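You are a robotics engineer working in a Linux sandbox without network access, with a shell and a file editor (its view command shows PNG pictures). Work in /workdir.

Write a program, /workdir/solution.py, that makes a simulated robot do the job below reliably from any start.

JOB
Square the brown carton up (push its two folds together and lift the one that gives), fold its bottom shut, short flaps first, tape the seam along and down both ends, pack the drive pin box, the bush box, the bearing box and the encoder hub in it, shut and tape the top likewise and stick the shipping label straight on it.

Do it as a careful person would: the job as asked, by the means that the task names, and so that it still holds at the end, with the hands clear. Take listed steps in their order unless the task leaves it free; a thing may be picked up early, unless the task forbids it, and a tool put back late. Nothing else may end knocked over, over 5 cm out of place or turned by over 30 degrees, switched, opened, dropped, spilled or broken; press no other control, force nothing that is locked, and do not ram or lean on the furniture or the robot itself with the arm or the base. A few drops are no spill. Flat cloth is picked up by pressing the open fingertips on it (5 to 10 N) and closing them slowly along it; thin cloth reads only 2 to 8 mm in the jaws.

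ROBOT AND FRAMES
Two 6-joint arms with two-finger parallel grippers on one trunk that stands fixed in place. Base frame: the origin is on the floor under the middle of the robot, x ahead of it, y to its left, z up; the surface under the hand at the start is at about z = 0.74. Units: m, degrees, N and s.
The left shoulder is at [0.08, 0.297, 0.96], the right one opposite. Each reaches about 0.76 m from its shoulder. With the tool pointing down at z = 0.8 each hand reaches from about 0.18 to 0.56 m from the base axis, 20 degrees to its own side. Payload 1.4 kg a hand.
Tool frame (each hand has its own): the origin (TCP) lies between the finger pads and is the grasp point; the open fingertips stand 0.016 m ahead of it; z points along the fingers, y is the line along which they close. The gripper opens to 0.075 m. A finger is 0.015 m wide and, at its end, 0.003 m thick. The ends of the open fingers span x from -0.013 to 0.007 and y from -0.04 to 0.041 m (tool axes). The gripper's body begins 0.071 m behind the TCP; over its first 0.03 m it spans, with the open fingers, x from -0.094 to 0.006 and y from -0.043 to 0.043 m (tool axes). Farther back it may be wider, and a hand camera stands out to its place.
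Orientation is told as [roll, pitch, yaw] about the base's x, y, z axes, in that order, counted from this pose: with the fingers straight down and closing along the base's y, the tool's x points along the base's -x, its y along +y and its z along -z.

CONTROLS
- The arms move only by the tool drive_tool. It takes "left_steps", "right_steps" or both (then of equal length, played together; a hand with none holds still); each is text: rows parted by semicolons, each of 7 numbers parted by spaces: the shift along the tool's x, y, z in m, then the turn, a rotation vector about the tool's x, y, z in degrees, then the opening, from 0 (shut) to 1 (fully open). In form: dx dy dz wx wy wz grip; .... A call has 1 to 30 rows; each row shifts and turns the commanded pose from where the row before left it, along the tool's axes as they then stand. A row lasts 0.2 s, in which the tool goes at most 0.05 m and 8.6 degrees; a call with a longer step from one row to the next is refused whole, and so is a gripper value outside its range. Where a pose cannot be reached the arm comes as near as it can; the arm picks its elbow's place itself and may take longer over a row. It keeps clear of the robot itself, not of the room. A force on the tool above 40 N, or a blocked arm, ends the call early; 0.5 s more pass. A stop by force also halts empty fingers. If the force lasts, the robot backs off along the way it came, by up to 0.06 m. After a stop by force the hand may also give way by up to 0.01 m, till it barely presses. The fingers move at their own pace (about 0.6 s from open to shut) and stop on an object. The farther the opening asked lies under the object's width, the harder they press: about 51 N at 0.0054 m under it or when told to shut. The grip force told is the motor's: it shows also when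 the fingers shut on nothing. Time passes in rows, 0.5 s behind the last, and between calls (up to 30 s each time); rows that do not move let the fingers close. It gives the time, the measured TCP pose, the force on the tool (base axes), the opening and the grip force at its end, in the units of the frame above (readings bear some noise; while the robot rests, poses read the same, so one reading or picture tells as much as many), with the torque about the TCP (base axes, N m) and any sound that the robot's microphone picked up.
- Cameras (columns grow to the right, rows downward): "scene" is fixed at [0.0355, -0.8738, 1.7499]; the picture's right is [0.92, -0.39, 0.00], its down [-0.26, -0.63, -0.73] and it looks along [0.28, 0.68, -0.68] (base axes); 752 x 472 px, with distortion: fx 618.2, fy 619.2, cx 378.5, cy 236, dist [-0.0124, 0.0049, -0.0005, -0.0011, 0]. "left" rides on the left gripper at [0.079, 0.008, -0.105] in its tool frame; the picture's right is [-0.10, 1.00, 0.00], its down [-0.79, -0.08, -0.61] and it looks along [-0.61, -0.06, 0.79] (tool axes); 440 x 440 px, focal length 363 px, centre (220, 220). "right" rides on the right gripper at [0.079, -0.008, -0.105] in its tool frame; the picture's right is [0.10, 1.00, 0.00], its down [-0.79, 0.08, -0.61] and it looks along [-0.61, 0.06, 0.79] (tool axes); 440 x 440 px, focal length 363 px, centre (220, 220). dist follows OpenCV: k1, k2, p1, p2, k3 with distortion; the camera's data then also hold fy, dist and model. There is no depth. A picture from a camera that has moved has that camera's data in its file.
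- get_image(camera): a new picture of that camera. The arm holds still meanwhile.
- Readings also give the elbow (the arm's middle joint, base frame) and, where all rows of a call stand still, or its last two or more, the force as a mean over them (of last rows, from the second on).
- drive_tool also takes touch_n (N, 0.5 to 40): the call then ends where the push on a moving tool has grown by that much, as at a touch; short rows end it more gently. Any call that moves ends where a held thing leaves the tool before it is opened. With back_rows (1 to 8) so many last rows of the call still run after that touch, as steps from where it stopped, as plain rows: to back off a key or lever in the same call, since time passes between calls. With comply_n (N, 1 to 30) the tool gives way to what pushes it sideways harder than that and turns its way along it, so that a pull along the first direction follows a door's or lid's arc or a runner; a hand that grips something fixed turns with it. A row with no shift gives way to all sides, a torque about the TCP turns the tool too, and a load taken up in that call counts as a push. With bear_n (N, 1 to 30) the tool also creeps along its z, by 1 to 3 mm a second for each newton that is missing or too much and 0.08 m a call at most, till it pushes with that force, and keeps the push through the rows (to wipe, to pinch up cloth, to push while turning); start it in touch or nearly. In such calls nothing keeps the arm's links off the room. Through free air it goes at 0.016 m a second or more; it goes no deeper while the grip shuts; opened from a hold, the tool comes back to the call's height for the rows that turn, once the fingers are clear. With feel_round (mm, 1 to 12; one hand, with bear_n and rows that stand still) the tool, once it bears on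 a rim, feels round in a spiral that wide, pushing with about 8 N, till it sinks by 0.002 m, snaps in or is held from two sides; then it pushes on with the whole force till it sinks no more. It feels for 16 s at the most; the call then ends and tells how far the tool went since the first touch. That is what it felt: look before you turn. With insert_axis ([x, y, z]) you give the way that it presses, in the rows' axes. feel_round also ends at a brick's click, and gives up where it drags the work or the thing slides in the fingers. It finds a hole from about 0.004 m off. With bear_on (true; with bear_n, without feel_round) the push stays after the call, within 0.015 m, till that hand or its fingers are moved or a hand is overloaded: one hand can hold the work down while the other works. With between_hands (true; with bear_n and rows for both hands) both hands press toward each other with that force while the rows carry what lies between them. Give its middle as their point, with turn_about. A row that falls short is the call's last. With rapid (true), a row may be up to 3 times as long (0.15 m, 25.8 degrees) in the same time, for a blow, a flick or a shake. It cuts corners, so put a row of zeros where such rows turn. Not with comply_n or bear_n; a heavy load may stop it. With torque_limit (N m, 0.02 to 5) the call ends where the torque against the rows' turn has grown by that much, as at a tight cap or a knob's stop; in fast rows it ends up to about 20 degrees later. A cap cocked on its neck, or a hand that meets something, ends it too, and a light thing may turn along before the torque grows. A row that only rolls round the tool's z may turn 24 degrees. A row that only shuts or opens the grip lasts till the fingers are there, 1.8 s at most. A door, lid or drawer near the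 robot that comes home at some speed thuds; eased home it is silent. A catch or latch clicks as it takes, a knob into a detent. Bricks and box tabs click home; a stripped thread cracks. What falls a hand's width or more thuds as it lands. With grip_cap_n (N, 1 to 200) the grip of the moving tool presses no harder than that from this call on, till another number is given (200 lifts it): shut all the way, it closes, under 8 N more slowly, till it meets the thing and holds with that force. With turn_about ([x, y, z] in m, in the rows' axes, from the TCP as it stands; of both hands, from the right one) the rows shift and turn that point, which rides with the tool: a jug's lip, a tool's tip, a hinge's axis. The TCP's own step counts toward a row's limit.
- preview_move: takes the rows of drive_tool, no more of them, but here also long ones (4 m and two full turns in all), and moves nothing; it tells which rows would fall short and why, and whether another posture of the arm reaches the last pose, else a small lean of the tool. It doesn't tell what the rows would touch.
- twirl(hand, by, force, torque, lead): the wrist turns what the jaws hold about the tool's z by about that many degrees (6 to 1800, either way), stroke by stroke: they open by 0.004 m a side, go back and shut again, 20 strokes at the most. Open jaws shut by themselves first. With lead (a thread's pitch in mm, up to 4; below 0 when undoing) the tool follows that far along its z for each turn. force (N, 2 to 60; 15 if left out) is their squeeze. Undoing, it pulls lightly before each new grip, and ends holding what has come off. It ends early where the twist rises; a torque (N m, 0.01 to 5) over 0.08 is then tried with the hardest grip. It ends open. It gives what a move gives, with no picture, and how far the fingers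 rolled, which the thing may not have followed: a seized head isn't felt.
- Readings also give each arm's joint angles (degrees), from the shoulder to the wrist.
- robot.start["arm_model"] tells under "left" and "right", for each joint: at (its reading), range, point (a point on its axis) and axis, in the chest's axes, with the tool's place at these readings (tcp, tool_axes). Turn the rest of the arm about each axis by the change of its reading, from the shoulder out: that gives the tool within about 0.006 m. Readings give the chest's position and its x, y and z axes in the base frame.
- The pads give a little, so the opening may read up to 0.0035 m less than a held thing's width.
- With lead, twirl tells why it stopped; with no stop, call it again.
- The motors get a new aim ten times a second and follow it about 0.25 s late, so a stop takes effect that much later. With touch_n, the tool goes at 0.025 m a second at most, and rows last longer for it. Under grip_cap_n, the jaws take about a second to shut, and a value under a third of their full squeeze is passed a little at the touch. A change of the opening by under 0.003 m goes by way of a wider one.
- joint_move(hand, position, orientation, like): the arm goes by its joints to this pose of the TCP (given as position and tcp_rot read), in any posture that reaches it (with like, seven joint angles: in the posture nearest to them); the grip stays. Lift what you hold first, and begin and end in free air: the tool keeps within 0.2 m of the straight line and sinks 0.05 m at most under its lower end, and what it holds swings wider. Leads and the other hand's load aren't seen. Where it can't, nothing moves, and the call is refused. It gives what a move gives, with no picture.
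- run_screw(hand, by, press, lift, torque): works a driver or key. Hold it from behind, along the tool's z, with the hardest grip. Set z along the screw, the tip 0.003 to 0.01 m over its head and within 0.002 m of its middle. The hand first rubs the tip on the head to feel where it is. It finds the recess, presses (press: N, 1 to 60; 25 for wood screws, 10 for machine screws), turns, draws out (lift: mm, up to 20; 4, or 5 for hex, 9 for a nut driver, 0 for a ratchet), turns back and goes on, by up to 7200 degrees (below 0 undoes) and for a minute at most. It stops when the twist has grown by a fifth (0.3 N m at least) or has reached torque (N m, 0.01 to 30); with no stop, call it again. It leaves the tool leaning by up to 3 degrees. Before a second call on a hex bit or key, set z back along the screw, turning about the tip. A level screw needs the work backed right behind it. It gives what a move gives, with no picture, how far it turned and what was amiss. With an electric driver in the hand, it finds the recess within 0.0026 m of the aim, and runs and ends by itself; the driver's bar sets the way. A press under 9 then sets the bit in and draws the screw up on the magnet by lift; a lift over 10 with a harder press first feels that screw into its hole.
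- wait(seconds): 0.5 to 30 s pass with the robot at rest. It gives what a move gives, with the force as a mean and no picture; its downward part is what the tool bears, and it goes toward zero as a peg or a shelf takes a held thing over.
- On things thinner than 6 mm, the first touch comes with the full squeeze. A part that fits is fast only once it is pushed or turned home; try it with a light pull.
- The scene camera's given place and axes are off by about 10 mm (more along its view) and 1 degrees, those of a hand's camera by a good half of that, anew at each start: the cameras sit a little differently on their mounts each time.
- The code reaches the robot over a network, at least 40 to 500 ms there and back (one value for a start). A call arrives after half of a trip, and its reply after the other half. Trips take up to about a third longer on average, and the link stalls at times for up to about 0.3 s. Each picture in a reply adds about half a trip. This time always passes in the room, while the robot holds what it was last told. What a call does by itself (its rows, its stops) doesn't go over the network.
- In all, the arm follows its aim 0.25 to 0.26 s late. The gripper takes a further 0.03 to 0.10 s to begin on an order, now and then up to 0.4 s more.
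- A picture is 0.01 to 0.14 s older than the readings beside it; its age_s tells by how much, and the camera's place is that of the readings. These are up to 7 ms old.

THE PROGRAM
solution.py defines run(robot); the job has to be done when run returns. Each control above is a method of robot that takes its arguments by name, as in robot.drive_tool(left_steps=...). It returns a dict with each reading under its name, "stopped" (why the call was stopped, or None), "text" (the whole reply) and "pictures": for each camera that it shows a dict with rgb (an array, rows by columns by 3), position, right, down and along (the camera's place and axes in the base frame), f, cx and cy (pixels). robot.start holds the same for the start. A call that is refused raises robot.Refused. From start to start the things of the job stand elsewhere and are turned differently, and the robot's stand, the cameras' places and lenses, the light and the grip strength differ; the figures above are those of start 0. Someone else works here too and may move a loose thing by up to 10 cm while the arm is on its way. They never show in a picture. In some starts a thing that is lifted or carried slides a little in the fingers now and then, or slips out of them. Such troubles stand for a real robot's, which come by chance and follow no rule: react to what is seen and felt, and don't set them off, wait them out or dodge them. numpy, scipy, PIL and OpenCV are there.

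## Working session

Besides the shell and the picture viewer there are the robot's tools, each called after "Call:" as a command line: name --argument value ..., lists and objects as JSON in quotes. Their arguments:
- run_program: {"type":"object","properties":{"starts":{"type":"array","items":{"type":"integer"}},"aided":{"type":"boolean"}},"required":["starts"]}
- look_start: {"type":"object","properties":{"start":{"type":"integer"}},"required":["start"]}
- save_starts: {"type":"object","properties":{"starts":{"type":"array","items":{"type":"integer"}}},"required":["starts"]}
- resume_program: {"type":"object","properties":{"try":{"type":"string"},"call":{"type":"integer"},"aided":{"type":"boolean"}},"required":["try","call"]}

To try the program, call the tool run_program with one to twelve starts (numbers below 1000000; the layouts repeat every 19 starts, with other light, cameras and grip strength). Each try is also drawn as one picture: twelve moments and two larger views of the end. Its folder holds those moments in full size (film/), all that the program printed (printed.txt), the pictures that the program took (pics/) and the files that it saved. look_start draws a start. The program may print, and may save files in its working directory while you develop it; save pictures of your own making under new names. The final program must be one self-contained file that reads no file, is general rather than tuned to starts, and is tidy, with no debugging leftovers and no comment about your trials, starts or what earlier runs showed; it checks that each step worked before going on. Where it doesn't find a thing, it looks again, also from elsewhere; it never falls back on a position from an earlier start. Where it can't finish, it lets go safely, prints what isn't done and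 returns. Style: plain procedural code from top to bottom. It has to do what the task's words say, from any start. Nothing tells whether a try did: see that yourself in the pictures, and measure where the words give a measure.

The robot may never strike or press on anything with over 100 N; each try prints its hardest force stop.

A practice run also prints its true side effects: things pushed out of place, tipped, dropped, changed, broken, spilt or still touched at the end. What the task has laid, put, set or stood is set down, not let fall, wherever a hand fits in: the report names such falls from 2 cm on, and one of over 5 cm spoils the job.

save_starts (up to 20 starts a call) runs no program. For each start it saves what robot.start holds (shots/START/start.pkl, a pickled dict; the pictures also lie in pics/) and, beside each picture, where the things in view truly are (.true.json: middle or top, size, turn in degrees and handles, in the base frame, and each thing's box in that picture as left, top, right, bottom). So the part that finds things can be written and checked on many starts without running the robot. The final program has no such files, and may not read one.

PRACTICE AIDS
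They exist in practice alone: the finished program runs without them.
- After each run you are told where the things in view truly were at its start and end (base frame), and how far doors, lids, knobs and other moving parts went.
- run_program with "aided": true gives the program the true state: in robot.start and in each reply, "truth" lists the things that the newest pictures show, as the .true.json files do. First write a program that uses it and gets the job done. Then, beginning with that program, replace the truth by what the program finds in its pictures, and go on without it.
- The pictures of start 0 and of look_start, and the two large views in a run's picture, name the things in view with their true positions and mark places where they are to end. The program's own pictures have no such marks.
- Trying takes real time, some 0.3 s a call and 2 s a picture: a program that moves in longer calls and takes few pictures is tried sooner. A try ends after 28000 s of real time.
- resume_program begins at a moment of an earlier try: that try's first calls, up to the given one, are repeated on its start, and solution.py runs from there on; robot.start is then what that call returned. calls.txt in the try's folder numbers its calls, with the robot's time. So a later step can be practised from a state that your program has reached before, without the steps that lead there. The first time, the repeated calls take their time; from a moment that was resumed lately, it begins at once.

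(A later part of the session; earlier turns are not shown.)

```bash
cd /workdir; cat dev/g_carton.py
```

```text
# ---------------------------------------------------------------- the moves on the carton
# The wrists are soft, so a push is given as a force with its waypoint. The creases spring back and are bent too far.

OUT = {'left': 1, 'right': -1}
EDGE = {h: vec(-0.002, -0.003 * OUT[h], 0.016) for h in HANDS}     # the inner edge of the shut fingertips
ROLL = {'left': 22, 'right': 35}                                    # how the hands lean when they press the folds
PACKING = {'drive pin box': (0.036, None, 16), 'bush box': (-0.027, None, 0),     # across the carton, on what, roll of the hand
           'bearing box': (-0.027, 'bush box', 0), 'encoder hub': (0.036, 'drive pin box', 5)}


def lean(C, h, roll, pitch=0):
    return C @ rpy(-OUT[h] * roll, pitch, 0)


def across(C, a, dip):
    """The left tool points along the seam and down, its jaws open across the seam and are turned about it by a."""
    return C @ ry(a) @ frame(vec(0, -cos(dip), -sin(dip)), y=X)


def lag(h, w):
    """How far the working point of a waypoint is from where it should be."""
    return point(h, w[3]) - w[0] - w[1] @ w[3] if S['rehearsal'] is None else 0 * Z


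def span():
    return norm(point('left', EDGE['left']) - point('right', EDGE['right']))


def fold(h, at, out, up, roll, pitch=0, push=0, down=0):
    """The shut fingertips beside the flat carton's fold."""
    o, C = placed(at, up + 0.008 * abs(sin(pitch)))
    return tip(o + C @ vec(-0.01, 0.12 + out if h == 'left' else -0.29 - out, 0), lean(C, h, roll, pitch), EDGE[h],
               -push * OUT[h] * C[:, 1] - down * Z)


def fold_posture(h, at):
    """The roll and pitch with which a hand gets at its fold."""
    options = [(abs(roll - 20) / 150 + abs(pitch) / 100, (roll, pitch)) for roll in (2, 10, 20, 30, 40) for pitch in (0, -15, -30, -45)]
    fixed = S['room']['leaflet'] + S['room']['label']
    posture = choose(options, lambda o: ease(fixed, drive, {h: [fold(h, at, 0.014, 0.05, *o), fold(h, at, 0.014, 0.003, *o)]}, {h: 0}))
    check(posture is not None, 'the %s hand cannot get at its fold' % h)
    return vec(*posture)


def meet_creases(spot, height):
    """The folds give only if they are pressed right on their creases. The right hand feels the table to get that height."""
    def right(out, up, push=0, down=0):
        return fold('right', spot, out, up, ROLL['right'], 0, push, down)

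    go(fold('left', spot, 0.001, 0.001, ROLL['left'], 0, 0, 3), right(0.004, 0.008), step=0.015)
    touch = right(0.014, 0.006 * sin(ROLL['right']), down=4)
    drive({'right': [right(0.014, 0.008), touch]}, step=0.005)
    up = height = height + np.clip(lag('right', touch)[2], -0.005, 0.005)
    for out in (0.01, 0.006, 0.003):
        go(right=right(out, up), step=0.005)
        up -= 0.8 * lag('right', right(out, height))[2]
    go(fold('left', spot, 0, 0.001, ROLL['left'], 0, 5, 3), right(0, up, 4), step=0.004)


def square(at, postures, spot):
    """Takes the flat carton between the fingertips, slides it to the spot, presses the folds together and lifts the right one."""
    def corner(h, wall, tilt, push, roll, middle=None, out=0 * Z, pitch=0):
        a, b = 0.242 * (sin(tilt) * Z - cos(tilt) * e), 0.172 * (sin(wall - tilt) * Z + cos(wall - tilt) * e)
        heel = o + 0.12 * e if middle is None else o + (middle - (a + b) @ e / 2) * e
        force = -OUT[h] * push * unit(a - b) - (3 * Z if h == 'left' and middle is None else 0)
        return tip(heel + out + (a + 0.001 * Z if h == 'left' else b), lean(C, h, roll, pitch), EDGE[h], force)

    def beside(h, at, posture):
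        return fold(h, at, 0, 0.005 if h == 'left' else 0.006, *posture, 8)

    travel(*(fold(h, at, 0.014, 0.05, *postures[h]) for h in HANDS), opening=0)
    still_there('flat carton')
    both(lambda h: [fold(h, at, 0.012, 0.014, *postures[h])], step=0.02)
    go(fold('left', at, 0.011, 0.006 * sin(postures['left'][0]) - 0.001, *postures['left'], 0, 2),
       fold('right', at, 0.012, 0.006, *postures['right']), step=0.006)
    at = at + 0.011 * rz(at[2])[:, 1]
    go(right=fold('right', at, 0, 0.006, *postures['right'], 5), step=0.007)
    check(0.397 < span() < 0.42, 'the fingertips missed the folds')
    both(lambda h: [beside(h, at + t * (spot - at), postures[h] + t ** 3 * ((ROLL[h], 0) - postures[h]))
                    for t in np.linspace(0, 1, 6)], step=0.01, swing=2.5)
    C = rz(spot[2])
    e, flat = -C[:, 1], span()
    check(0.397 < flat < 0.42, 'the fingertips lost the folds')
    spot = spot + sum(lag(h, beside(h, spot, (ROLL[h], 0))) for h in HANDS) @ e / 2 * e
    o = placed(spot)[0] - 0.01 * C[:, 0]
    for force, height in ((21, 0.009), (25, 0.0075), (25, 0.0105), (26, 0.006)):
        meet_creases(spot, height)
        go(fold('left', spot, 0, 0.002, ROLL['left'], 0, force, 4), fold('right', spot, 0, height, ROLL['right'], 0, force), step=0.007)
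        go(right=fold('right', spot, -0.003, 0.037, ROLL['right'], 0, force), step=0.005)
        both(lambda h: [corner(h, wall, 0, push, ROLL[h]) for wall, push in ((15, 0.7 * force), (25, 12), (40, 7))], step=0.01)
        if span() < flat - 0.013:
            break
    check(flat - 0.038 < span() < flat - 0.013, 'the fold did not give')
    for stages, push, hold_rows in (([(55, 6, 27), (70, 15, 35), (90, 25, 45), (105, 32, 45), (120, 38, 45), (135, 43, 45), (140, 44, 45)], 4, 3),
                                    ([(130, 35, 40), (115, 22, 40), (100, 10, 40), (92, 0, 40)], 2, 0)):
        both(lambda h: [corner(h, wall, tilt, push, roll if h == 'left' else 35, 0.07) for wall, tilt, roll in stages], step=0.017, hold=hold_rows)
    go(corner('left', 92, 0, 0, 35, 0.07, 0.008 * Z - 0.025 * e), corner('right', 92, 0, 0, 38, 0.07, 0.06 * e - 0.006 * Z, -15), step=0.012)
    go(corner('left', 92, 0, 0, 40, 0.07, 0.033 * Z - 0.04 * e), corner('right', 92, 0, 0, 40, 0.07, 0.09 * e - 0.036 * Z, -35))


def squared_place(spot):
    return vec(*(placed(spot)[0] - 0.087 * rz(spot[2])[:, 1])[:2], spot[2])


def clamp(h, middle, yaw, a, off=0.0, force=0, roll=30):
    """A hand on its short wall: two open fingertips of the left one turn the carton about the shut ones of the right."""
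    C = rz(yaw)
    out = OUT[h] * C[:, 1]
    R, at = (across(C, a, 36), vec(-0.01, 0, 0.016)) if h == 'left' else (lean(C, h, roll, -50), EDGE[h])
    return tip(middle + (0.124 + off) * out, R, at, -force * out)


def carry_carton(at, tipped, to, tip_by):
    """Clamps the carton between the hands and takes it to another place, level or tipped on by a quarter turn."""
    start, end = (o + 0.013 * C[:, 2] for o, C in (carton_frame(at, tipped), carton_frame(to, tipped + tip_by)))
    first, roll = -50 * tip_by / 90, 40 if tipped == LYING else 30
    travel(left=clamp('left', start + 0.03 * Z, at[2], first, 0.06), opening=1)
    travel(right=clamp('right', start + 0.03 * Z, at[2], first, 0.06, roll=roll), opening=0)
    still_there()
    both(lambda h: [clamp(h, start, at[2], first, 0.025, roll=roll)])
    both(lambda h: [clamp(h, start, at[2], first, 0, 8, roll)], step=0.01)
    check(0.235 < norm(point('left', vec(-0.01, 0, 0.016)) - point('right', EDGE['right'])) < 0.265, 'the hands missed the walls')
    height = TABLE + 0.175 if tip_by else start[2] + 0.004
    both(lambda h: [clamp(h, vec(*(start + t * (end - start))[:2], height), at[2] + t * (to[2] - at[2]), first + t * tip_by,
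                          0, 8, roll + t * (30 - roll)) for t in np.linspace(0, 1, 10)], step=0.02 if tip_by else 0.012, swing=5)
    both(lambda h: [clamp(h, end - 0.002 * Z, to[2], first + tip_by, 0, 8)], step=0.01)
    both(lambda h: [clamp(h, end, to[2], first + tip_by, 0.03)], step=0.012)
    both(lambda h: [clamp(h, end + 0.03 * Z, to[2], first + tip_by, 0.06)])


def fold_short(at, rim):
    """Each hand folds its flap in, and then pinches it against the wall."""
    o, C = placed(at, rim - TABLE)
    o = o - 0.012 * C[:, 0]

    def flap(h, a, r=None, off=0.0, force=0, wide=0.075, brace=0):
        out, r = OUT[h] * C[:, 1], r or np.interp(a, (10, 30, 60, 80), (0.062, 0.068, 0.068, 0.062))
        normal = cos(a) * out + sin(a) * Z
        roll, pitch = (np.interp(a, (0, 90), v) for v in (((30, 20), (-10, -10)) if h == 'left' else ((22, 20), (-42, -22))))
        return tip(o - 0.004 * Z + 0.12 * out + r * (cos(a) * Z - sin(a) * out) + (0.004 + off) * normal, lean(C, h, roll, pitch),
                   vec(-0.002, -OUT[h] * (wide / 2 + 0.003 * (a < 100)), 0.016), -force * normal - brace * out)

    def back(off, force=0):
        return tip(o - 0.018 * Z - (0.124 + off) * C[:, 1], lean(C, 'right', 25, -35), vec(-0.002, 0.0405, 0.016), force * C[:, 1])

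    def need(a):
        return np.interp(a, (0, 25, 55, 80), (0, 8, 8, 6))

    def pinch(h):
        for a, force, wide in ((150, 2, 0.045), (160, 1, 0.032), (165, 0, 0.023)):
            drive({h: [flap(h, a, 0.05, 0, force, wide)]}, {h: wide / 0.075}, step=0.006, hold=1)

    travel(flap('left', 0, 0.055, 0.05), back(0.05), opening=1)
    still_there()
    go(flap('left', -20, off=0.01), back(0.02))
    angles = np.arange(0, 121, 10)
    drive({'left': [flap('left', a, force=need(a)) for a in angles] + [flap('left', 135, 0.055, force=6)],
           'right': [back(0, need(a) * max(0, cos(a))) for a in angles] + [back(0.002)]}, step=0.012)
    pinch('left')
    drive({'right': [back(0.02), flap('right', -20, off=0.01)]}, step=0.025)
    drive({'right': [flap('right', a, force=need(a)) for a in angles] + [flap('right', 135, 0.055, force=6)],
           'left': [flap('left', 165, 0.05, 0, 0, 0.023, need(a) * cos(a)) for a in (*angles, 100)]}, step=0.012)
    pinch('right')
    both(lambda h: [flap(h, 135, 0.05)], grips={h: 1 for h in HANDS}, step=0.008)
    both(lambda h: [flap(h, 100), flap(h, 60), flap(h, 0, 0.075, 0.02)], step=0.025)


def straddle(at, rim, u, z, force=0):
    """The left fingertips on the long flaps, one to each side of the seam if u is 0."""
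    o, C = placed(at, rim - TABLE)
    return tip(o + C @ vec(u, 0.055, z), across(C, 0, 45), vec(0.004, 0, 0.016), -force * Z)


def hold_shut(at, rim):
    travel(left=straddle(at, rim, 0, 0.045), opening=0.6)
    drive({'left': [straddle(at, rim, 0, 0.008), straddle(at, rim, 0, 0.002, 16)]}, step=0.008)


def fold_long(at, rim):
    """Folds the far flap and then the near one; in the end the left hand holds both down."""
    o, C = placed(at, rim - TABLE)
    n, d = C[:, 0], C[:, 1]

    def flap(h, a, off=0.0, force=0, brace=0):
        out = OUT[h] * n
        normal = cos(a) * out + sin(a) * Z
        P = o - 0.002 * Z + 0.085 * out + np.interp(a, (45, 90), (0.068, 0.062)) * (cos(a) * Z - sin(a) * out) + (0.004 + off) * normal
        if h == 'left':
            R = across(C, min(20, a / 2), min(45, 35 + a / 4))
            return tip(P + 0.042 * d, R, vec(0.004, -0.0405, 0.016), -force * normal - brace * n)
        return tip(P + 0.015 * d, lean(C, h, 25, -35), vec(-0.008, 0, 0.016), -force * normal)

    def back(off, force=0):
        return tip(o - 0.036 * Z + 0.022 * d - (0.089 + off) * n, C @ rx(38) @ rpy(0, -53, 0), vec(-0.01, 0, 0.016), force * n)

    def need(a):
        return min(8, a / 2.5)

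    angles = np.linspace(0, 90, 10)
    travel(shifted(flap('left', 0, 0.03), 0.11 * d), shifted(back(0.03), 0.04 * Z - 0.2 * d), opening=1)
    still_there()
    go(flap('left', 0, 0.021), back(0.02))
    drive({'left': [flap('left', a, 0, need(a) + 8 * (a > 85)) for a in angles], 'right': [back(0, need(a) * cos(a)) for a in angles]}, step=0.012)
    check(norm(lag('left', flap('left', 90))) < 0.022, 'the far long flap does not go down')
    go(right=back(0.02))
    go(right=flap('right', 0, 0.025), grips={'right': 0}, step=0.025)
    drive({'right': [flap('right', a, 0, need(a) + 4 * (a > 85)) for a in angles],
           'left': [flap('left', 90, 0, 16, need(a) * cos(a)) for a in angles]}, step=0.012)
    check(norm(lag('right', flap('right', 90))) < 0.022, 'the near long flap does not go down')
    go(left=straddle(at, rim, 0.06, 0.01, 4), step=0.008, swing=4)
    go(left=straddle(at, rim, 0.03, 0.008, 4), step=0.01)
    go(left=straddle(at, rim, 0, 0.008, 2), grips={'left': 0.6}, step=0.01)
    go(left=straddle(at, rim, 0, 0.002, 16), step=0.006)
    drive({'right': [flap('right', 90, 0.03), shifted(flap('right', 90, 0.07), -0.08 * d)]})


def run_tape(at, rim, aside=0.004):
    """Rolls the tape up the right wall, along the seam and down the left wall, and tears it off."""
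    o, C = placed(at, rim - TABLE)
    n, d = C[:, 0], C[:, 1]
    grasp = S['grasp']['right']
    nose = grasp[1].T @ (ROLLER - grasp[0])

    def gun(s, z, slope, along=0.0, down=0.0):
        G = frame(-n, x=-cos(slope) * d - sin(slope) * Z)
        return tip(o + aside * n + s * d + z * Z, G @ grasp[1], nose, along * d - down * Z)

    def roll(step, *points):
        drive({'right': [gun(*p) for p in points]}, step=step, swing=3)

    def roller():
        return (point('right', nose) - o) @ C

    def steady(z, force=0):
        R = C @ frame(rz(-121) @ vec(cos(29), 0, -sin(29)), x=-Z) @ rz(-55)
        return tip(o + 0.065 * n + 0.085 * d + z * Z, R, vec(0.003, 0, 0.016), -force * Z)

    low = gun(-0.2, TABLE + 0.085 - rim, 86)
    travel(right=low)
    drive({'right': [gun(-0.18, -0.05, 86), gun(-0.155, -0.06, 86)]}, step=0.02)
    roll(0.006, (-0.136, -0.06, 86, 6))
    roll(0.008, (-0.136, -0.012, 86, 6), (-0.136, 0, 86, 4))
    roll(0.005, (-0.133, 0.01, 86, 2), (-0.122, 0.015, 86, 0.5, 1), (-0.116, 0.014, 85, 0, 5), (-0.105, 0.014, 84, 0, 7))
    roll(0.01, (-0.04, 0.014, 78, 0, 8))
    go(left=shifted(S['goal']['left'], 0.025 * Z), step=0.015)
    go(left=steady(0.03), grips={'left': 0})
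    go(left=steady(0.003, 12), step=0.01)
    roll(0.01, *((s, 0.014, np.interp(s, (-0.04, 0.1), (78, 42)), 0, 7) for s in np.linspace(-0.02, 0.1, 7)))
    roll(0.008, (0.116, 0.014, 41, 0, 4), (0.124, 0.013, 40, 0, 2))
    for s in np.arange(0.132, 0.154, 0.004):
        roll(0.004, (s, 0.009, 40, 0, 0.8))
        if roller()[2] < 0.006:
            break
    roll(0.005, (s + 0.006, -0.002, 39), (s + 0.006, -0.014, 38))
    roll(0.006, (s + 0.004, -0.016, 38, -2))
    s = np.clip(roller()[1], 0.125, 0.16)
    roll(0.006, (s, -0.016, 38, -5), (s, -0.06, 38, -5))
    roll(0.01, (s + 0.005, -0.06, 40), (s + 0.03, -0.05, 55))
    roll(0.015, (s + 0.055, 0.045, 75))
    drive({'left': [steady(0.035)] * 2, 'right': [gun(0.1, 0.05, 86), gun(-0.02, 0.04, 86)]}, step=0.025)
    drive({'right': [gun(-0.19, 0.035, 86), low]}, step=0.025)


def packing_poses(name, at):
    """The right tool above the open carton, and where it sets a part down."""
    u, below, roll = PACKING[name]
    z = size_of(below)[2] if below else 0
    o, C = placed(at, 0.006 + z)
    p, R = on(vec(*(o + u * C[:, 0])[:2], at[2] - 90), part_grasp(name), 0.006 + z)
    heel, T = o + (u - 0.021) * C[:, 0], turn(-roll * C[:, 1])
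    p, R = heel + T @ (p - heel), T @ R
    return (vec(p[0], p[1], TABLE + 0.232), R), (p, R)


def label_tool(P, yaw, dip=28):
    C = rz(yaw)
    return tip(P, frame(C @ ry(dip) @ X, x=C[:, 1]), vec(-0.002, 0, 0.016))


def peel_label(at):
    """Pinches the end that stands out from the feeder, and lifts the label off."""
    o, C = placed(at, 0.075)
    n, end = C[:, 0], o - 0.057 * C[:, 0]
    travel(left=label_tool(end - 0.04 * n + 0.05 * Z, at[2], 35), opening=0.3)
    go(left=label_tool(end - 0.02 * n + 0.004 * Z, at[2]), step=0.02)
    go(left=label_tool(end + 0.015 * n, at[2]), step=0.008)
    grip('left', 0)
    drive({'left': [label_tool(end + 0.015 * n + 0.05 * Z, at[2]), label_tool(end - 0.01 * n + 0.13 * Z, at[2])]}, step=0.008)
    view = look('left')
    feeder = (cover(view, shape_of('label', at)['white']) > 0) & ~mask(view, 'hand')
    check((mask(view, 'white') & feeder).sum() <= 0.4 * feeder.sum(), 'the label has stayed on the feeder')
    S['label'] = 'in the hand'
    bear('left', 'label', balls=np.array([(x, y, z, 0.02) for x in (-0.02, 0.02) for y in (-0.02, 0.02) for z in (0.04, 0.07, 0.09)]))


def label_end(at):
    """Where the label's free end is to lie, on the near long flap."""
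    o, C = placed(at, RIM[UPRIGHT] + 0.004 - TABLE)
    return o + C @ vec(-0.043, -0.025, 0), C


def dab(at, s, z, force=0):
    end, C = label_end(at)
    return tip(end + s * C[:, 1] + z * Z, C @ rpy(12, -10, 0), vec(-0.002, 0, 0.016), -force * Z)


def dab_label(at, *stations):
    travel(right=dab(at, stations[0], 0.05), opening=0.4)
    drive({'right': [dab(at, s, *how) for s in stations for how in ((0.012,), (-0.003, 6), (-0.003, 6), (0.012,))]}, step=0.007)


def lay_label(at):
    """Sets the label's free end down, lowers the rest round it, and lets go while the right hand holds it on the flap."""
    end, C = label_end(at)

    def arc(a, r=0.097):
        return label_tool(end + r * (cos(a) * C[:, 1] + sin(a) * Z), at[2] - 90)

    travel(left=shifted(arc(48), 0.06 * Z))
    go(left=shifted(arc(48), 0.03 * Z))
    go(left=arc(48), step=0.008)
    drive({'left': [arc(a) for a in (40, 30, 20, 10, 4)]}, step=0.006)
    bear('left', None)
    dab_label(at, 0.01, 0.03)
    go(right=dab(at, 0.03, -0.003, 6), step=0.007)
    grip('left', 0.15)
    go(left=arc(4, 0.135), step=0.005)
    go(left=shifted(arc(4, 0.16), 0.06 * Z))
    go(right=dab(at, 0.03, 0.05), step=0.015)
```

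```bash
cd /workdir; cat dev/a_arm.py dev/b_room.py
```

```text
import re

import numpy as np
import cv2
from scipy.spatial.distance import cdist
from scipy.spatial.transform import Rotation

HANDS = ('left', 'right')
X, Y, Z = np.eye(3)
TABLE = 0.74
S = {}


class Failed(Exception):
    pass


def check(holds, trouble):
    if not holds and S['rehearsal'] is None:
        raise Failed(trouble)


# ---------------------------------------------------------------- geometry

def sin(a):
    return np.sin(np.radians(a))


def cos(a):
    return np.cos(np.radians(a))


def rx(a):
    c, s = cos(a), sin(a)
    return np.array([[1, 0, 0], [0, c, -s], [0, s, c]])


def ry(a):
    c, s = cos(a), sin(a)
    return np.array([[c, 0, s], [0, 1, 0], [-s, 0, c]])


def rz(a):
    c, s = cos(a), sin(a)
    return np.array([[c, -s, 0], [s, c, 0], [0, 0, 1]])


def vec(*v):
    return np.array(v, float)


def norm(v):
    return float(np.linalg.norm(v))


def unit(v):
    return np.asarray(v, float) / norm(v)


def cross(a, b):
    return np.array([a[1] * b[2] - a[2] * b[1], a[2] * b[0] - a[0] * b[2], a[0] * b[1] - a[1] * b[0]])


def wrap(a, period=360):
    return (a + period / 2) % period - period / 2


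def turn(v):
    """Rotation matrix of a rotation vector in degrees."""
    return cv2.Rodrigues(np.radians(np.asarray(v, float)))[0]


def turn_of(R):
    return Rotation.from_matrix(R).as_rotvec(degrees=True)


def frame(z, x=None, y=None):
    z = unit(z)
    if x is None:
        x = cross(y, z)
    x = unit(x - z * np.dot(x, z))
    return np.column_stack([x, cross(z, x), z])


def rpy(roll, pitch, yaw):
    return rz(yaw) @ ry(pitch) @ rx(roll) @ np.diag([-1.0, 1, -1])


def between(a, b, t):
    return a[0] + (b[0] - a[0]) * t, a[1] @ turn(turn_of(a[1].T @ b[1]) * t)


# ---------------------------------------------------------------- arm model
# The left arm is worked out as the mirror image of the right one.

LIMITS = np.array([[-148, 173], [-88, 118], [25, 175], [-88, 88], [2, 178], [-118, 118]], float)
SIDE = {'left': np.diag([1.0, -1, 1]), 'right': np.eye(3)}
ROOT = vec(0.06, -0.3, 0.96)
FLANGE = np.array([[0, 0, 1.0], [0, 1, 0], [-1, 0, 0]])
# What calibration finds: the zero errors of the joints, the shift and tilt of each arm's foot, each camera's mount.
ZERO, FOOT, MOUNT = {}, {}, {}
FLEX = vec(0, 0.03, 0.02, 0.43, 0.58, 0.61)     # degrees per N m, beyond the motors
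PLAY = vec(0, 0.09, 0, 0.12, 0.13, 0.18)        # degrees
SOFT = vec(0.1, 0.1, 0.2, 4.6, 5.7, 5.7)        # degrees per N m, of the servos


def set_errors(h, e):
    """e: joint zeros (degrees), shift (mm) and tilt of the foot, shift and turn of the camera."""
    s = SIDE[h][1, 1]
    ZERO[h] = e[:6]
    FOOT[h] = e[6:9] / 1000, rx(e[9]) @ ry(e[10])
    MOUNT[h] = (vec(0.079, -0.008 * s, -0.105) + e[11:14] / 1000,
                frame(vec(-0.609, 0.06 * s, 0.791), x=vec(0.097 * s, 0.995, 0)) @ turn(e[14:17]))


def chain(q):
    """Tool pose, and origins and axes of the joints, of the right arm."""
    R1 = rz(q[0])
    p2 = ROOT + 0.02 * R1[:, 0]
    p3 = p2 + R1 @ ry(q[1])[:, 2] * 0.264
    p4 = p3 + R1 @ ry(q[1] + q[2] - 90) @ vec(0.245, 0, 0.06)
    R4 = R1 @ ry(q[1] + q[2] + q[3] - 90)
    p5 = p4 + 0.074 * R4[:, 0]
    R6 = R4 @ rz(90 - q[4]) @ rx(q[5])
    origins = np.array([ROOT, p2, p3, p4, p5, p5])
    axes = np.array([Z, R1[:, 1], R1[:, 1], R1[:, 1], -R4[:, 2], R6[:, 0]])
    return p5 + R6 @ vec(0.1663, 0, -0.044), R6 @ FLANGE, origins, axes


def solve(p, R):
    """Joint angles of the right arm for a tool pose, or None."""
    w = p - R @ vec(0.044, 0, 0.1663) - ROOT
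    q1 = np.degrees(np.arctan2(w[1], w[0]))
    Q = rz(-q1) @ R @ FLANGE.T
    swing = np.degrees(np.arcsin(np.clip(Q[1, 0], -1, 1)))
    pitch = np.arctan2(-Q[2, 0], Q[0, 0])
    rest = rz(-swing) @ ry(-np.degrees(pitch)) @ Q
    r, z = np.hypot(w[0], w[1]) - 0.02 - 0.074 * np.cos(pitch), w[2] + 0.074 * np.sin(pitch)
    upper, fore = 0.264, np.hypot(0.245, 0.06)
    c = (r * r + z * z - upper ** 2 - fore ** 2) / (2 * upper * fore)
    if abs(c) > 1:
        return None
    bend = np.arccos(c)
    q2 = np.degrees(np.arctan2(r, z) - np.arctan2(fore * np.sin(bend), upper + fore * c))
    q3 = np.degrees(bend + np.arctan2(0.06, 0.245))
    return vec(q1, q2, q3, np.degrees(pitch) - q2 - q3 + 90, 90 - swing,
               np.degrees(np.arctan2(rest[2, 1], rest[1, 1])))


def mirror(h, p, R):
    return SIDE[h] @ p, SIDE[h] @ R @ SIDE[h]


def fk(h, q):
    """True tool pose for true joint angles."""
    p, R = chain(q)[:2]
    shift, tilt = FOOT[h]
    return mirror(h, ROOT + shift + tilt @ (p - ROOT), tilt @ R)


def ik(h, p, R):
    p, R = mirror(h, p, R)
    shift, tilt = FOOT[h]
    return solve(ROOT + tilt.T @ (p - ROOT - shift), tilt.T @ R)


def margin(h, p, R):
    """Degrees that the joints keep from their limits at a pose."""
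    q = ik(h, p, R)
    if q is None:
        return -99.0
    q = q - ZERO[h]
    return min((q - LIMITS[:, 0]).min(), (LIMITS[:, 1] - q).min())


def torques(h, q, force=None, at=None):
    """Joint torques from the arm's own weight, and from its load and an outer force at a tool point."""
    p, R, origins, axes = chain(q)

    def of(F, P):
        return (np.cross(P - origins, F) * axes).sum(1)

    masses = ((1.24, origins[1:3].mean(0), 2), (0.85, origins[2:4].mean(0), 3),
              (0.46, origins[4] - 0.055 * axes[4], 4), (0.35, origins[4], 5), (0.6, p + R @ vec(-0.04, 0, -0.1), 6))
    own = sum(of(-9.81 * m * Z, c) * (np.arange(6) < n) for m, c, n in masses)
    weight, centre = S['load'][h]
    load = of(-weight * Z, p + R @ SIDE[h] @ centre)
    return own, load, 0 * load if force is None else of(SIDE[h] @ force, p + R @ SIDE[h] @ at)


def slack(torque):
    return FLEX * torque + PLAY * np.tanh(torque / 0.05)


def reading(h):
    return np.array(S['reply'][h + '_position'], float), rpy(*S['reply'][h + '_tcp_rot'])


def joints(h):
    q = solve(*mirror(h, *reading(h)))
    told = np.array(S['reply'][h + '_joint angles'])[[0, 1, 3, 4, 5, 6]]
    return told if q is None or np.abs(q - told).max() > 3 else q


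def bent_joints(h):
    """Joint angles with what the links yield under the present load."""
    q = joints(h)
    own, load, _ = torques(h, q)
    sent = solve(*mirror(h, *S['sent'][h]))
    if sent is not None:
        give = (q - sent)[3:]
        bent = np.sign(give) * np.maximum(np.abs(give) - 0.5, 0) / SOFT[3:]
        load[3:] = np.where(np.abs(bent - load[3:]) < 0.2, load[3:], bent)
    return q + slack(own + load)


def pose(h):
    """Where the tool truly is."""
    return fk(h, bent_joints(h) + ZERO[h])


def point(h, at):
    p, R = pose(h)
    return p + R @ at


def order(h, p, R, push=None, at=None):
    """The command that brings the tool truly to a pose while its point 'at' pushes with a force."""
    q = ik(h, p, R)
    if q is None:
        raise Failed('a pose is out of reach of the %s arm' % h)
    own, load, outer = torques(h, q, None if push is None else -push, at)
    return mirror(h, *chain(q - ZERO[h] - slack(own + load + outer) - SOFT * (load + outer))[:2])


# ---------------------------------------------------------------- moving

def begin(robot):
    S.update(robot=robot, reply=robot.start, rehearsal=None, room={}, load={}, held={}, holding={}, grasp={},
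             toppled={}, fallen=set(), packed=set(), label='on the feeder')
    for h in HANDS:
        set_errors(h, np.zeros(17))
        bear(h, None)
    S['sent'] = {h: reading(h) for h in HANDS}
    S['goal'] = {h: pose(h) for h in HANDS}
    S['grip'] = {h: min(1.0, gap(h) / 0.075) for h in HANDS}


def bear(h, name, weight=0.0, centre=0 * Z, balls=np.zeros((0, 4))):
    """Notes what a hand holds: its weight, its middle and its bulk in the tool's axes."""
    S['holding'][h], S['load'][h], S['held'][h] = name, (weight, centre), balls


def gap(h):
    return S['reply'][h + '_finger_gap']


def resync(h):
    """After a stop, give the arm an absolute command again: the pose where it stands."""
    S['sent'][h] = reading(h)
    S['goal'][h] = pose(h)
    r = S['reply']
    try:
        S['reply'] = S['robot'].joint_move(hand=h, position=list(r[h + '_position']), like=list(r[h + '_joint angles']),
                                           orientation=list(r[h + '_tcp_rot']))
    except S['robot'].Refused as e:
        print(e)


def drive(paths, grips=None, step=0.04, swing=7.0, hold=0, restarts=3):
    """Lead the hands through equally many waypoints (p, R) or (p, R, push, at)."""
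    grips = {h: (grips or {}).get(h, S['grip'][h]) for h in paths}
    if S['rehearsal'] is not None:
        return imagine(paths, grips)
    last = {h: S['sent'][h] for h in paths}
    rows = []
    for k, points in enumerate(zip(*paths.values())):
        aim = {h: order(h, *w) for h, w in zip(paths, points)}
        n = int(max(max(norm(aim[h][0] - last[h][0]) / step, norm(turn_of(last[h][1].T @ aim[h][1])) / swing)
                    for h in paths)) + 1
        rows += [(k, {h: between(last[h], aim[h], (i + 1) / n) for h in paths}) for i in range(n)]
        last = aim
    rows += rows[-1:] * hold
    for first in range(0, len(rows), 30):
        lines = {h: [] for h in paths}
        for _, row in rows[first:first + 30]:
            for h, (p, R) in row.items():
                p0, R0 = S['sent'][h]
                lines[h].append('%.6f %.6f %.6f %.4f %.4f %.4f %.4f' % (*(R0.T @ (p - p0)), *turn_of(R0.T @ R), grips[h]))
                S['sent'][h], S['grip'][h] = (p, R), grips[h]
        S['reply'] = S['robot'].drive_tool(**{h + '_steps': '; '.join(lines[h]) for h in paths})
        if S['reply']['stopped'] or 'short' in S['reply']['text']:
            trouble = S['reply']['stopped'] or 'a move fell short'
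            for h in paths:
                resync(h)
            flap_lost = re.search(r'row (\d+) \((\w+) hand\): the held thing left', trouble)
            if not (restarts and flap_lost and S['holding'][flap_lost[2]] is None):
                raise Failed(trouble)
            k = rows[min(first + int(flap_lost[1]), len(rows)) - 1][0]
            return drive({h: paths[h][k:] for h in paths}, grips, step, swing, hold, restarts - 1)
    for h in paths:
        S['goal'][h] = paths[h][-1][:2]


def go(left=None, right=None, grips=None, **options):
    """Straight move of one or both hands."""
    aim = {h: w for h, w in zip(HANDS, (left, right)) if w is not None}
    drive({h: [w] for h, w in aim.items()}, grips, **options)


def both(path_of, **options):
    drive({h: path_of(h) for h in HANDS}, **options)


def tip(P, R, at, push=None):
    """The waypoint at which a point of the tool is at P."""
    return P - R @ at, R, push, at


def shifted(w, by):
    return w[0] + by, w[1]


def grip(h, opening):
    S['grip'][h] = opening
    if S['rehearsal'] is None:
        S['reply'] = S['robot'].drive_tool(**{h + '_steps': '0 0 0 0 0 0 %.4f' % opening})


def pause(seconds=0.5):
    S['reply'] = S['robot'].wait(seconds=seconds)


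# ---------------------------------------------------------------- keeping clear
# Arms and what they hold are sets of balls (x, y, z, radius); the room is a set of boxes (middle, axes, half sizes).

FINGER = np.array([(0.005, 0.003, 0.015), (0.005, 0.006, 0), (0.005, 0.009, -0.015), (0.005, 0.016, -0.03),
                   (0.005, 0.023, -0.045), (0.005, 0.03, -0.06), (-0.01, 0.003, 0.015), (-0.021, 0.005, 0.003),
                   (-0.032, 0.007, -0.01), (-0.044, 0.01, -0.023), (-0.055, 0.013, -0.035), (-0.078, 0.018, -0.052),
                   (-0.1, 0.022, -0.062), (-0.05, 0.03, -0.065)])
PALM = np.array([(x, y, -0.083, 0.013) for x in (-0.088, -0.065, -0.04, -0.01) for y in (-0.033, 0, 0.033)]
                + [(-0.044, 0, z, 0.031) for z in (-0.11, -0.13, -0.15, -0.17, -0.185)]
                + [(x, 0, -0.125, 0.009) for x in (0, 0.02, 0.04, 0.06)] + [(0.086, 0, -0.118, 0.02)])
TRUNK = [(vec(0.03, 0, 0.868), np.eye(3), vec(0.12, 0.46, 0.033)), (vec(-0.05, 0, 1.4), np.eye(3), vec(0.055, 0.06, 0.55))]
OTHER = {'left': 'right', 'right': 'left'}


def moved(balls, p, R):
    return np.column_stack([balls[:, :3] @ R.T + p, balls[:, 3]])


def body(h, q, opening):
    """Balls of the hand with its load, and of the arm from the wrist back to the shoulder."""
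    jaw = np.vstack([FINGER, FINGER * (1, 0, 1)]) + 0.0375 * opening * Y
    jaws = np.column_stack([np.vstack([jaw, jaw * (1, -1, 1)]), np.full(2 * len(jaw), 0.001)])
    p, R, (_, p2, p3, p4, p5, _), axes = chain(q)
    elbow = p3 + 0.06 * rz(q[0]) @ ry(q[1] + q[2] - 90)[:, 2]
    arm = [(*(p5 - 0.065 * axes[4]), 0.04), (*((p4 + p5) / 2 - 0.04 * axes[4]), 0.035), (*p4, 0.038), (*p3, 0.05)]
    arm += [(*(p4 + t * (elbow - p4)), 0.035) for t in (0.15, 0.32, 0.49, 0.66, 0.83, 1)]
    arm += [(*(p2 + t * (p3 - p2)), 0.04) for t in (0.8, 0.6, 0.4, 0.2, 0)] + [(*(p2 - 0.04 * Z), 0.045)]
    shift, tilt = FOOT[h]
    foot = SIDE[h] @ (ROOT + shift - tilt @ ROOT), SIDE[h] @ tilt
    tool = foot[0] + foot[1] @ p, foot[1] @ R @ SIDE[h]
    return moved(np.vstack([jaws, PALM, S['held'][h]]), *tool), moved(np.array(arm), *foot)


def box_gap(balls, boxes):
    if not boxes:
        return 1.0
    middle, axes, half = (np.array(part) for part in zip(*boxes))
    d = np.abs((balls[:, :3] - middle[:, None]) @ axes) - half[:, None]
    return (np.linalg.norm(np.maximum(d, 0), axis=2) + np.minimum(d.max(axis=2), 0) - balls[:, 3]).min()


def ball_gap(a, b):
    return (cdist(a[:, :3], b[:, :3]) - a[:, 3:] - b[:, 3]).min()


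def obstacles(*but):
    return [box for name, boxes in S['room'].items() if name not in but for box in boxes]


def other_arm(h):
    o = OTHER[h]
    return np.vstack(body(o, joints(o) + ZERO[o], S['grip'][o]))


def own_gap(hand, arm):
    return min(box_gap(np.vstack([hand, arm[:3]]), TRUNK), box_gap(hand[:4 * len(FINGER)], TRUNK) - 0.012, ball_gap(hand, arm[10:]))


def clearance(h, q, opening, boxes, other):
    hand, arm = body(h, q, opening)
    front = np.vstack([hand, arm[:10]])
    stretch = (chain(q)[2][4] - ROOT) @ rz(q[0])[:, 0]
    return min(box_gap(front, boxes), own_gap(hand, arm), (front[:, 2] - front[:, 3]).min() - TABLE,
               ball_gap(front, other) - 0.012, stretch - 0.06)


def route(h, goal, opening):
    """Joint angles along a free way to a pose."""
    start, end = ik(h, *S['goal'][h]), ik(h, *goal[:2])
    if end is None:
        raise Failed('a pose is out of reach of the %s arm' % h)
    boxes, other = obstacles(), other_arm(h)
    ends = [clearance(h, q, opening, boxes, other) for q in (start, end)]
    steps = np.arange(1, 24)
    wanted = np.minimum(0.03, np.minimum(ends[0] + 0.003 * steps, ends[1] + 0.003 * steps[::-1]) - 0.004)

    def judge(vias):
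        corners = np.array([start, *vias, end])
        length = np.cumsum([0, *np.abs(np.diff(corners, axis=0)).max(axis=1) + 0.01])
        way = np.column_stack([np.interp(steps / 24 * length[-1], length, joint) for joint in corners.T])
        gaps = np.array([clearance(h, q, opening, boxes, other) for q in way])
        lack = np.maximum(wanted - gaps, 0)
        detour = np.linalg.norm(np.diff(corners, axis=0) * (1, 1, 1, 0.5, 0.5, 0.3), axis=1).sum()
        return lack.sum() + 1e-4 * detour, lack.max(), gaps.min(), corners

    chance = np.random.default_rng(0)
    straight = np.array([start + (end - start) * t for t in (1 / 3, 2 / 3)])
    best = judge(straight)
    for attempt in range(400):
        if best[1] < 0.002 + 0.004 * (attempt // 100):
            break
        spread = chance.choice([4, 10, 25])
        vias = best[3][1:3] + spread * (chance.normal(size=(2, 6)) * chance.integers(0, 2, (2, 1)) + chance.normal(size=6) / 2)
        best = min(best, judge(np.clip(vias, LIMITS[:, 0] + 6, LIMITS[:, 1] - 6)), key=lambda b: b[0])
    for _ in range(min(40, 40 * attempt)):
        vias = best[3][1:3] + (straight - best[3][1:3]) * chance.random((2, 6)) * chance.integers(0, 2, 6) * chance.random()
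        best = min(best, judge(vias), key=lambda b: b[0])
    if best[2] < min(0.004, *ends) - 0.006:
        raise Failed('no free way for the %s arm' % h)
    return [a + (b - a) * t for a, b in zip(best[3], best[3][1:])
            for t in np.linspace(0, 1, int(np.abs(b - a).max() / 5) + 2)[1:]]


def travel(left=None, right=None, opening=None):
    """Take the hands, one after the other, through free air to these poses."""
    for h, goal in zip(HANDS, (left, right)):
        if goal is not None:
            wide = S['grip'][h] if opening is None else opening
            way = [goal] if S['rehearsal'] is not None else [fk(h, q) for q in route(h, goal, max(wide, S['grip'][h]))]
            pace = 0.55 if S['holding'][h] else 1
            drive({h: way}, {h: wide}, step=0.049 * pace, swing=8.5 * pace)


def imagine(paths, grips):
    """Stands in for a move during a rehearsal: notes how much play the arms keep, and what room they take."""
    for h, path in paths.items():
        for w in path:
            free = margin(h, *w[:2])
            if free < 0:
                raise Failed('out of reach')
            hand, arm = body(h, ik(h, *w[:2]), grips[h])
            room, o = own_gap(hand, arm), OTHER[h]
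            if S['holding'][h]:
                room = min(room, ball_gap(hand, np.vstack(body(o, ik(o, *S['goal'][o]), S['grip'][o]))) - 0.005)
            S['rehearsal'].append((min(free / 10, room / 0.012), np.vstack([hand, arm[:10]])))
        S['goal'][h], S['grip'][h] = path[-1][:2], grips[h]


def rehearse(action, *arguments):
    """Goes through an action without moving. Gives its ease (1 is ample play, 0 none) and the balls that the arms sweep."""
    kept = {key: dict(S[key]) for key in ('goal', 'grip', 'load', 'held', 'holding', 'grasp')}
    S['rehearsal'] = record = [(1, np.array([[0, 0, 9.0, 0]]))]
    try:
        action(*arguments)
    except Failed:
        record.append((-9, record[0][1]))
    S.update(kept, rehearsal=None)
    return min(r[0] for r in record), np.vstack([r[1] for r in record])


def ease(boxes, action, *arguments):
    play, balls = rehearse(action, *arguments)
    return play if play < 0 else min(play, box_gap(balls, boxes) / 0.012)


def choose(options, rate):
    """Of some (drawback, option) pairs, the option whose ease outweighs its drawback most. None if none will do."""
    best, chosen = -9, None
    for drawback, option in sorted(options, key=lambda pair: pair[0]):
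        if 1 - drawback <= best:
            break
        mark = rate(option)
        if mark > 0.2 and min(mark, 1) - drawback > best:
            best, chosen = min(mark, 1) - drawback, option
    return chosen
```

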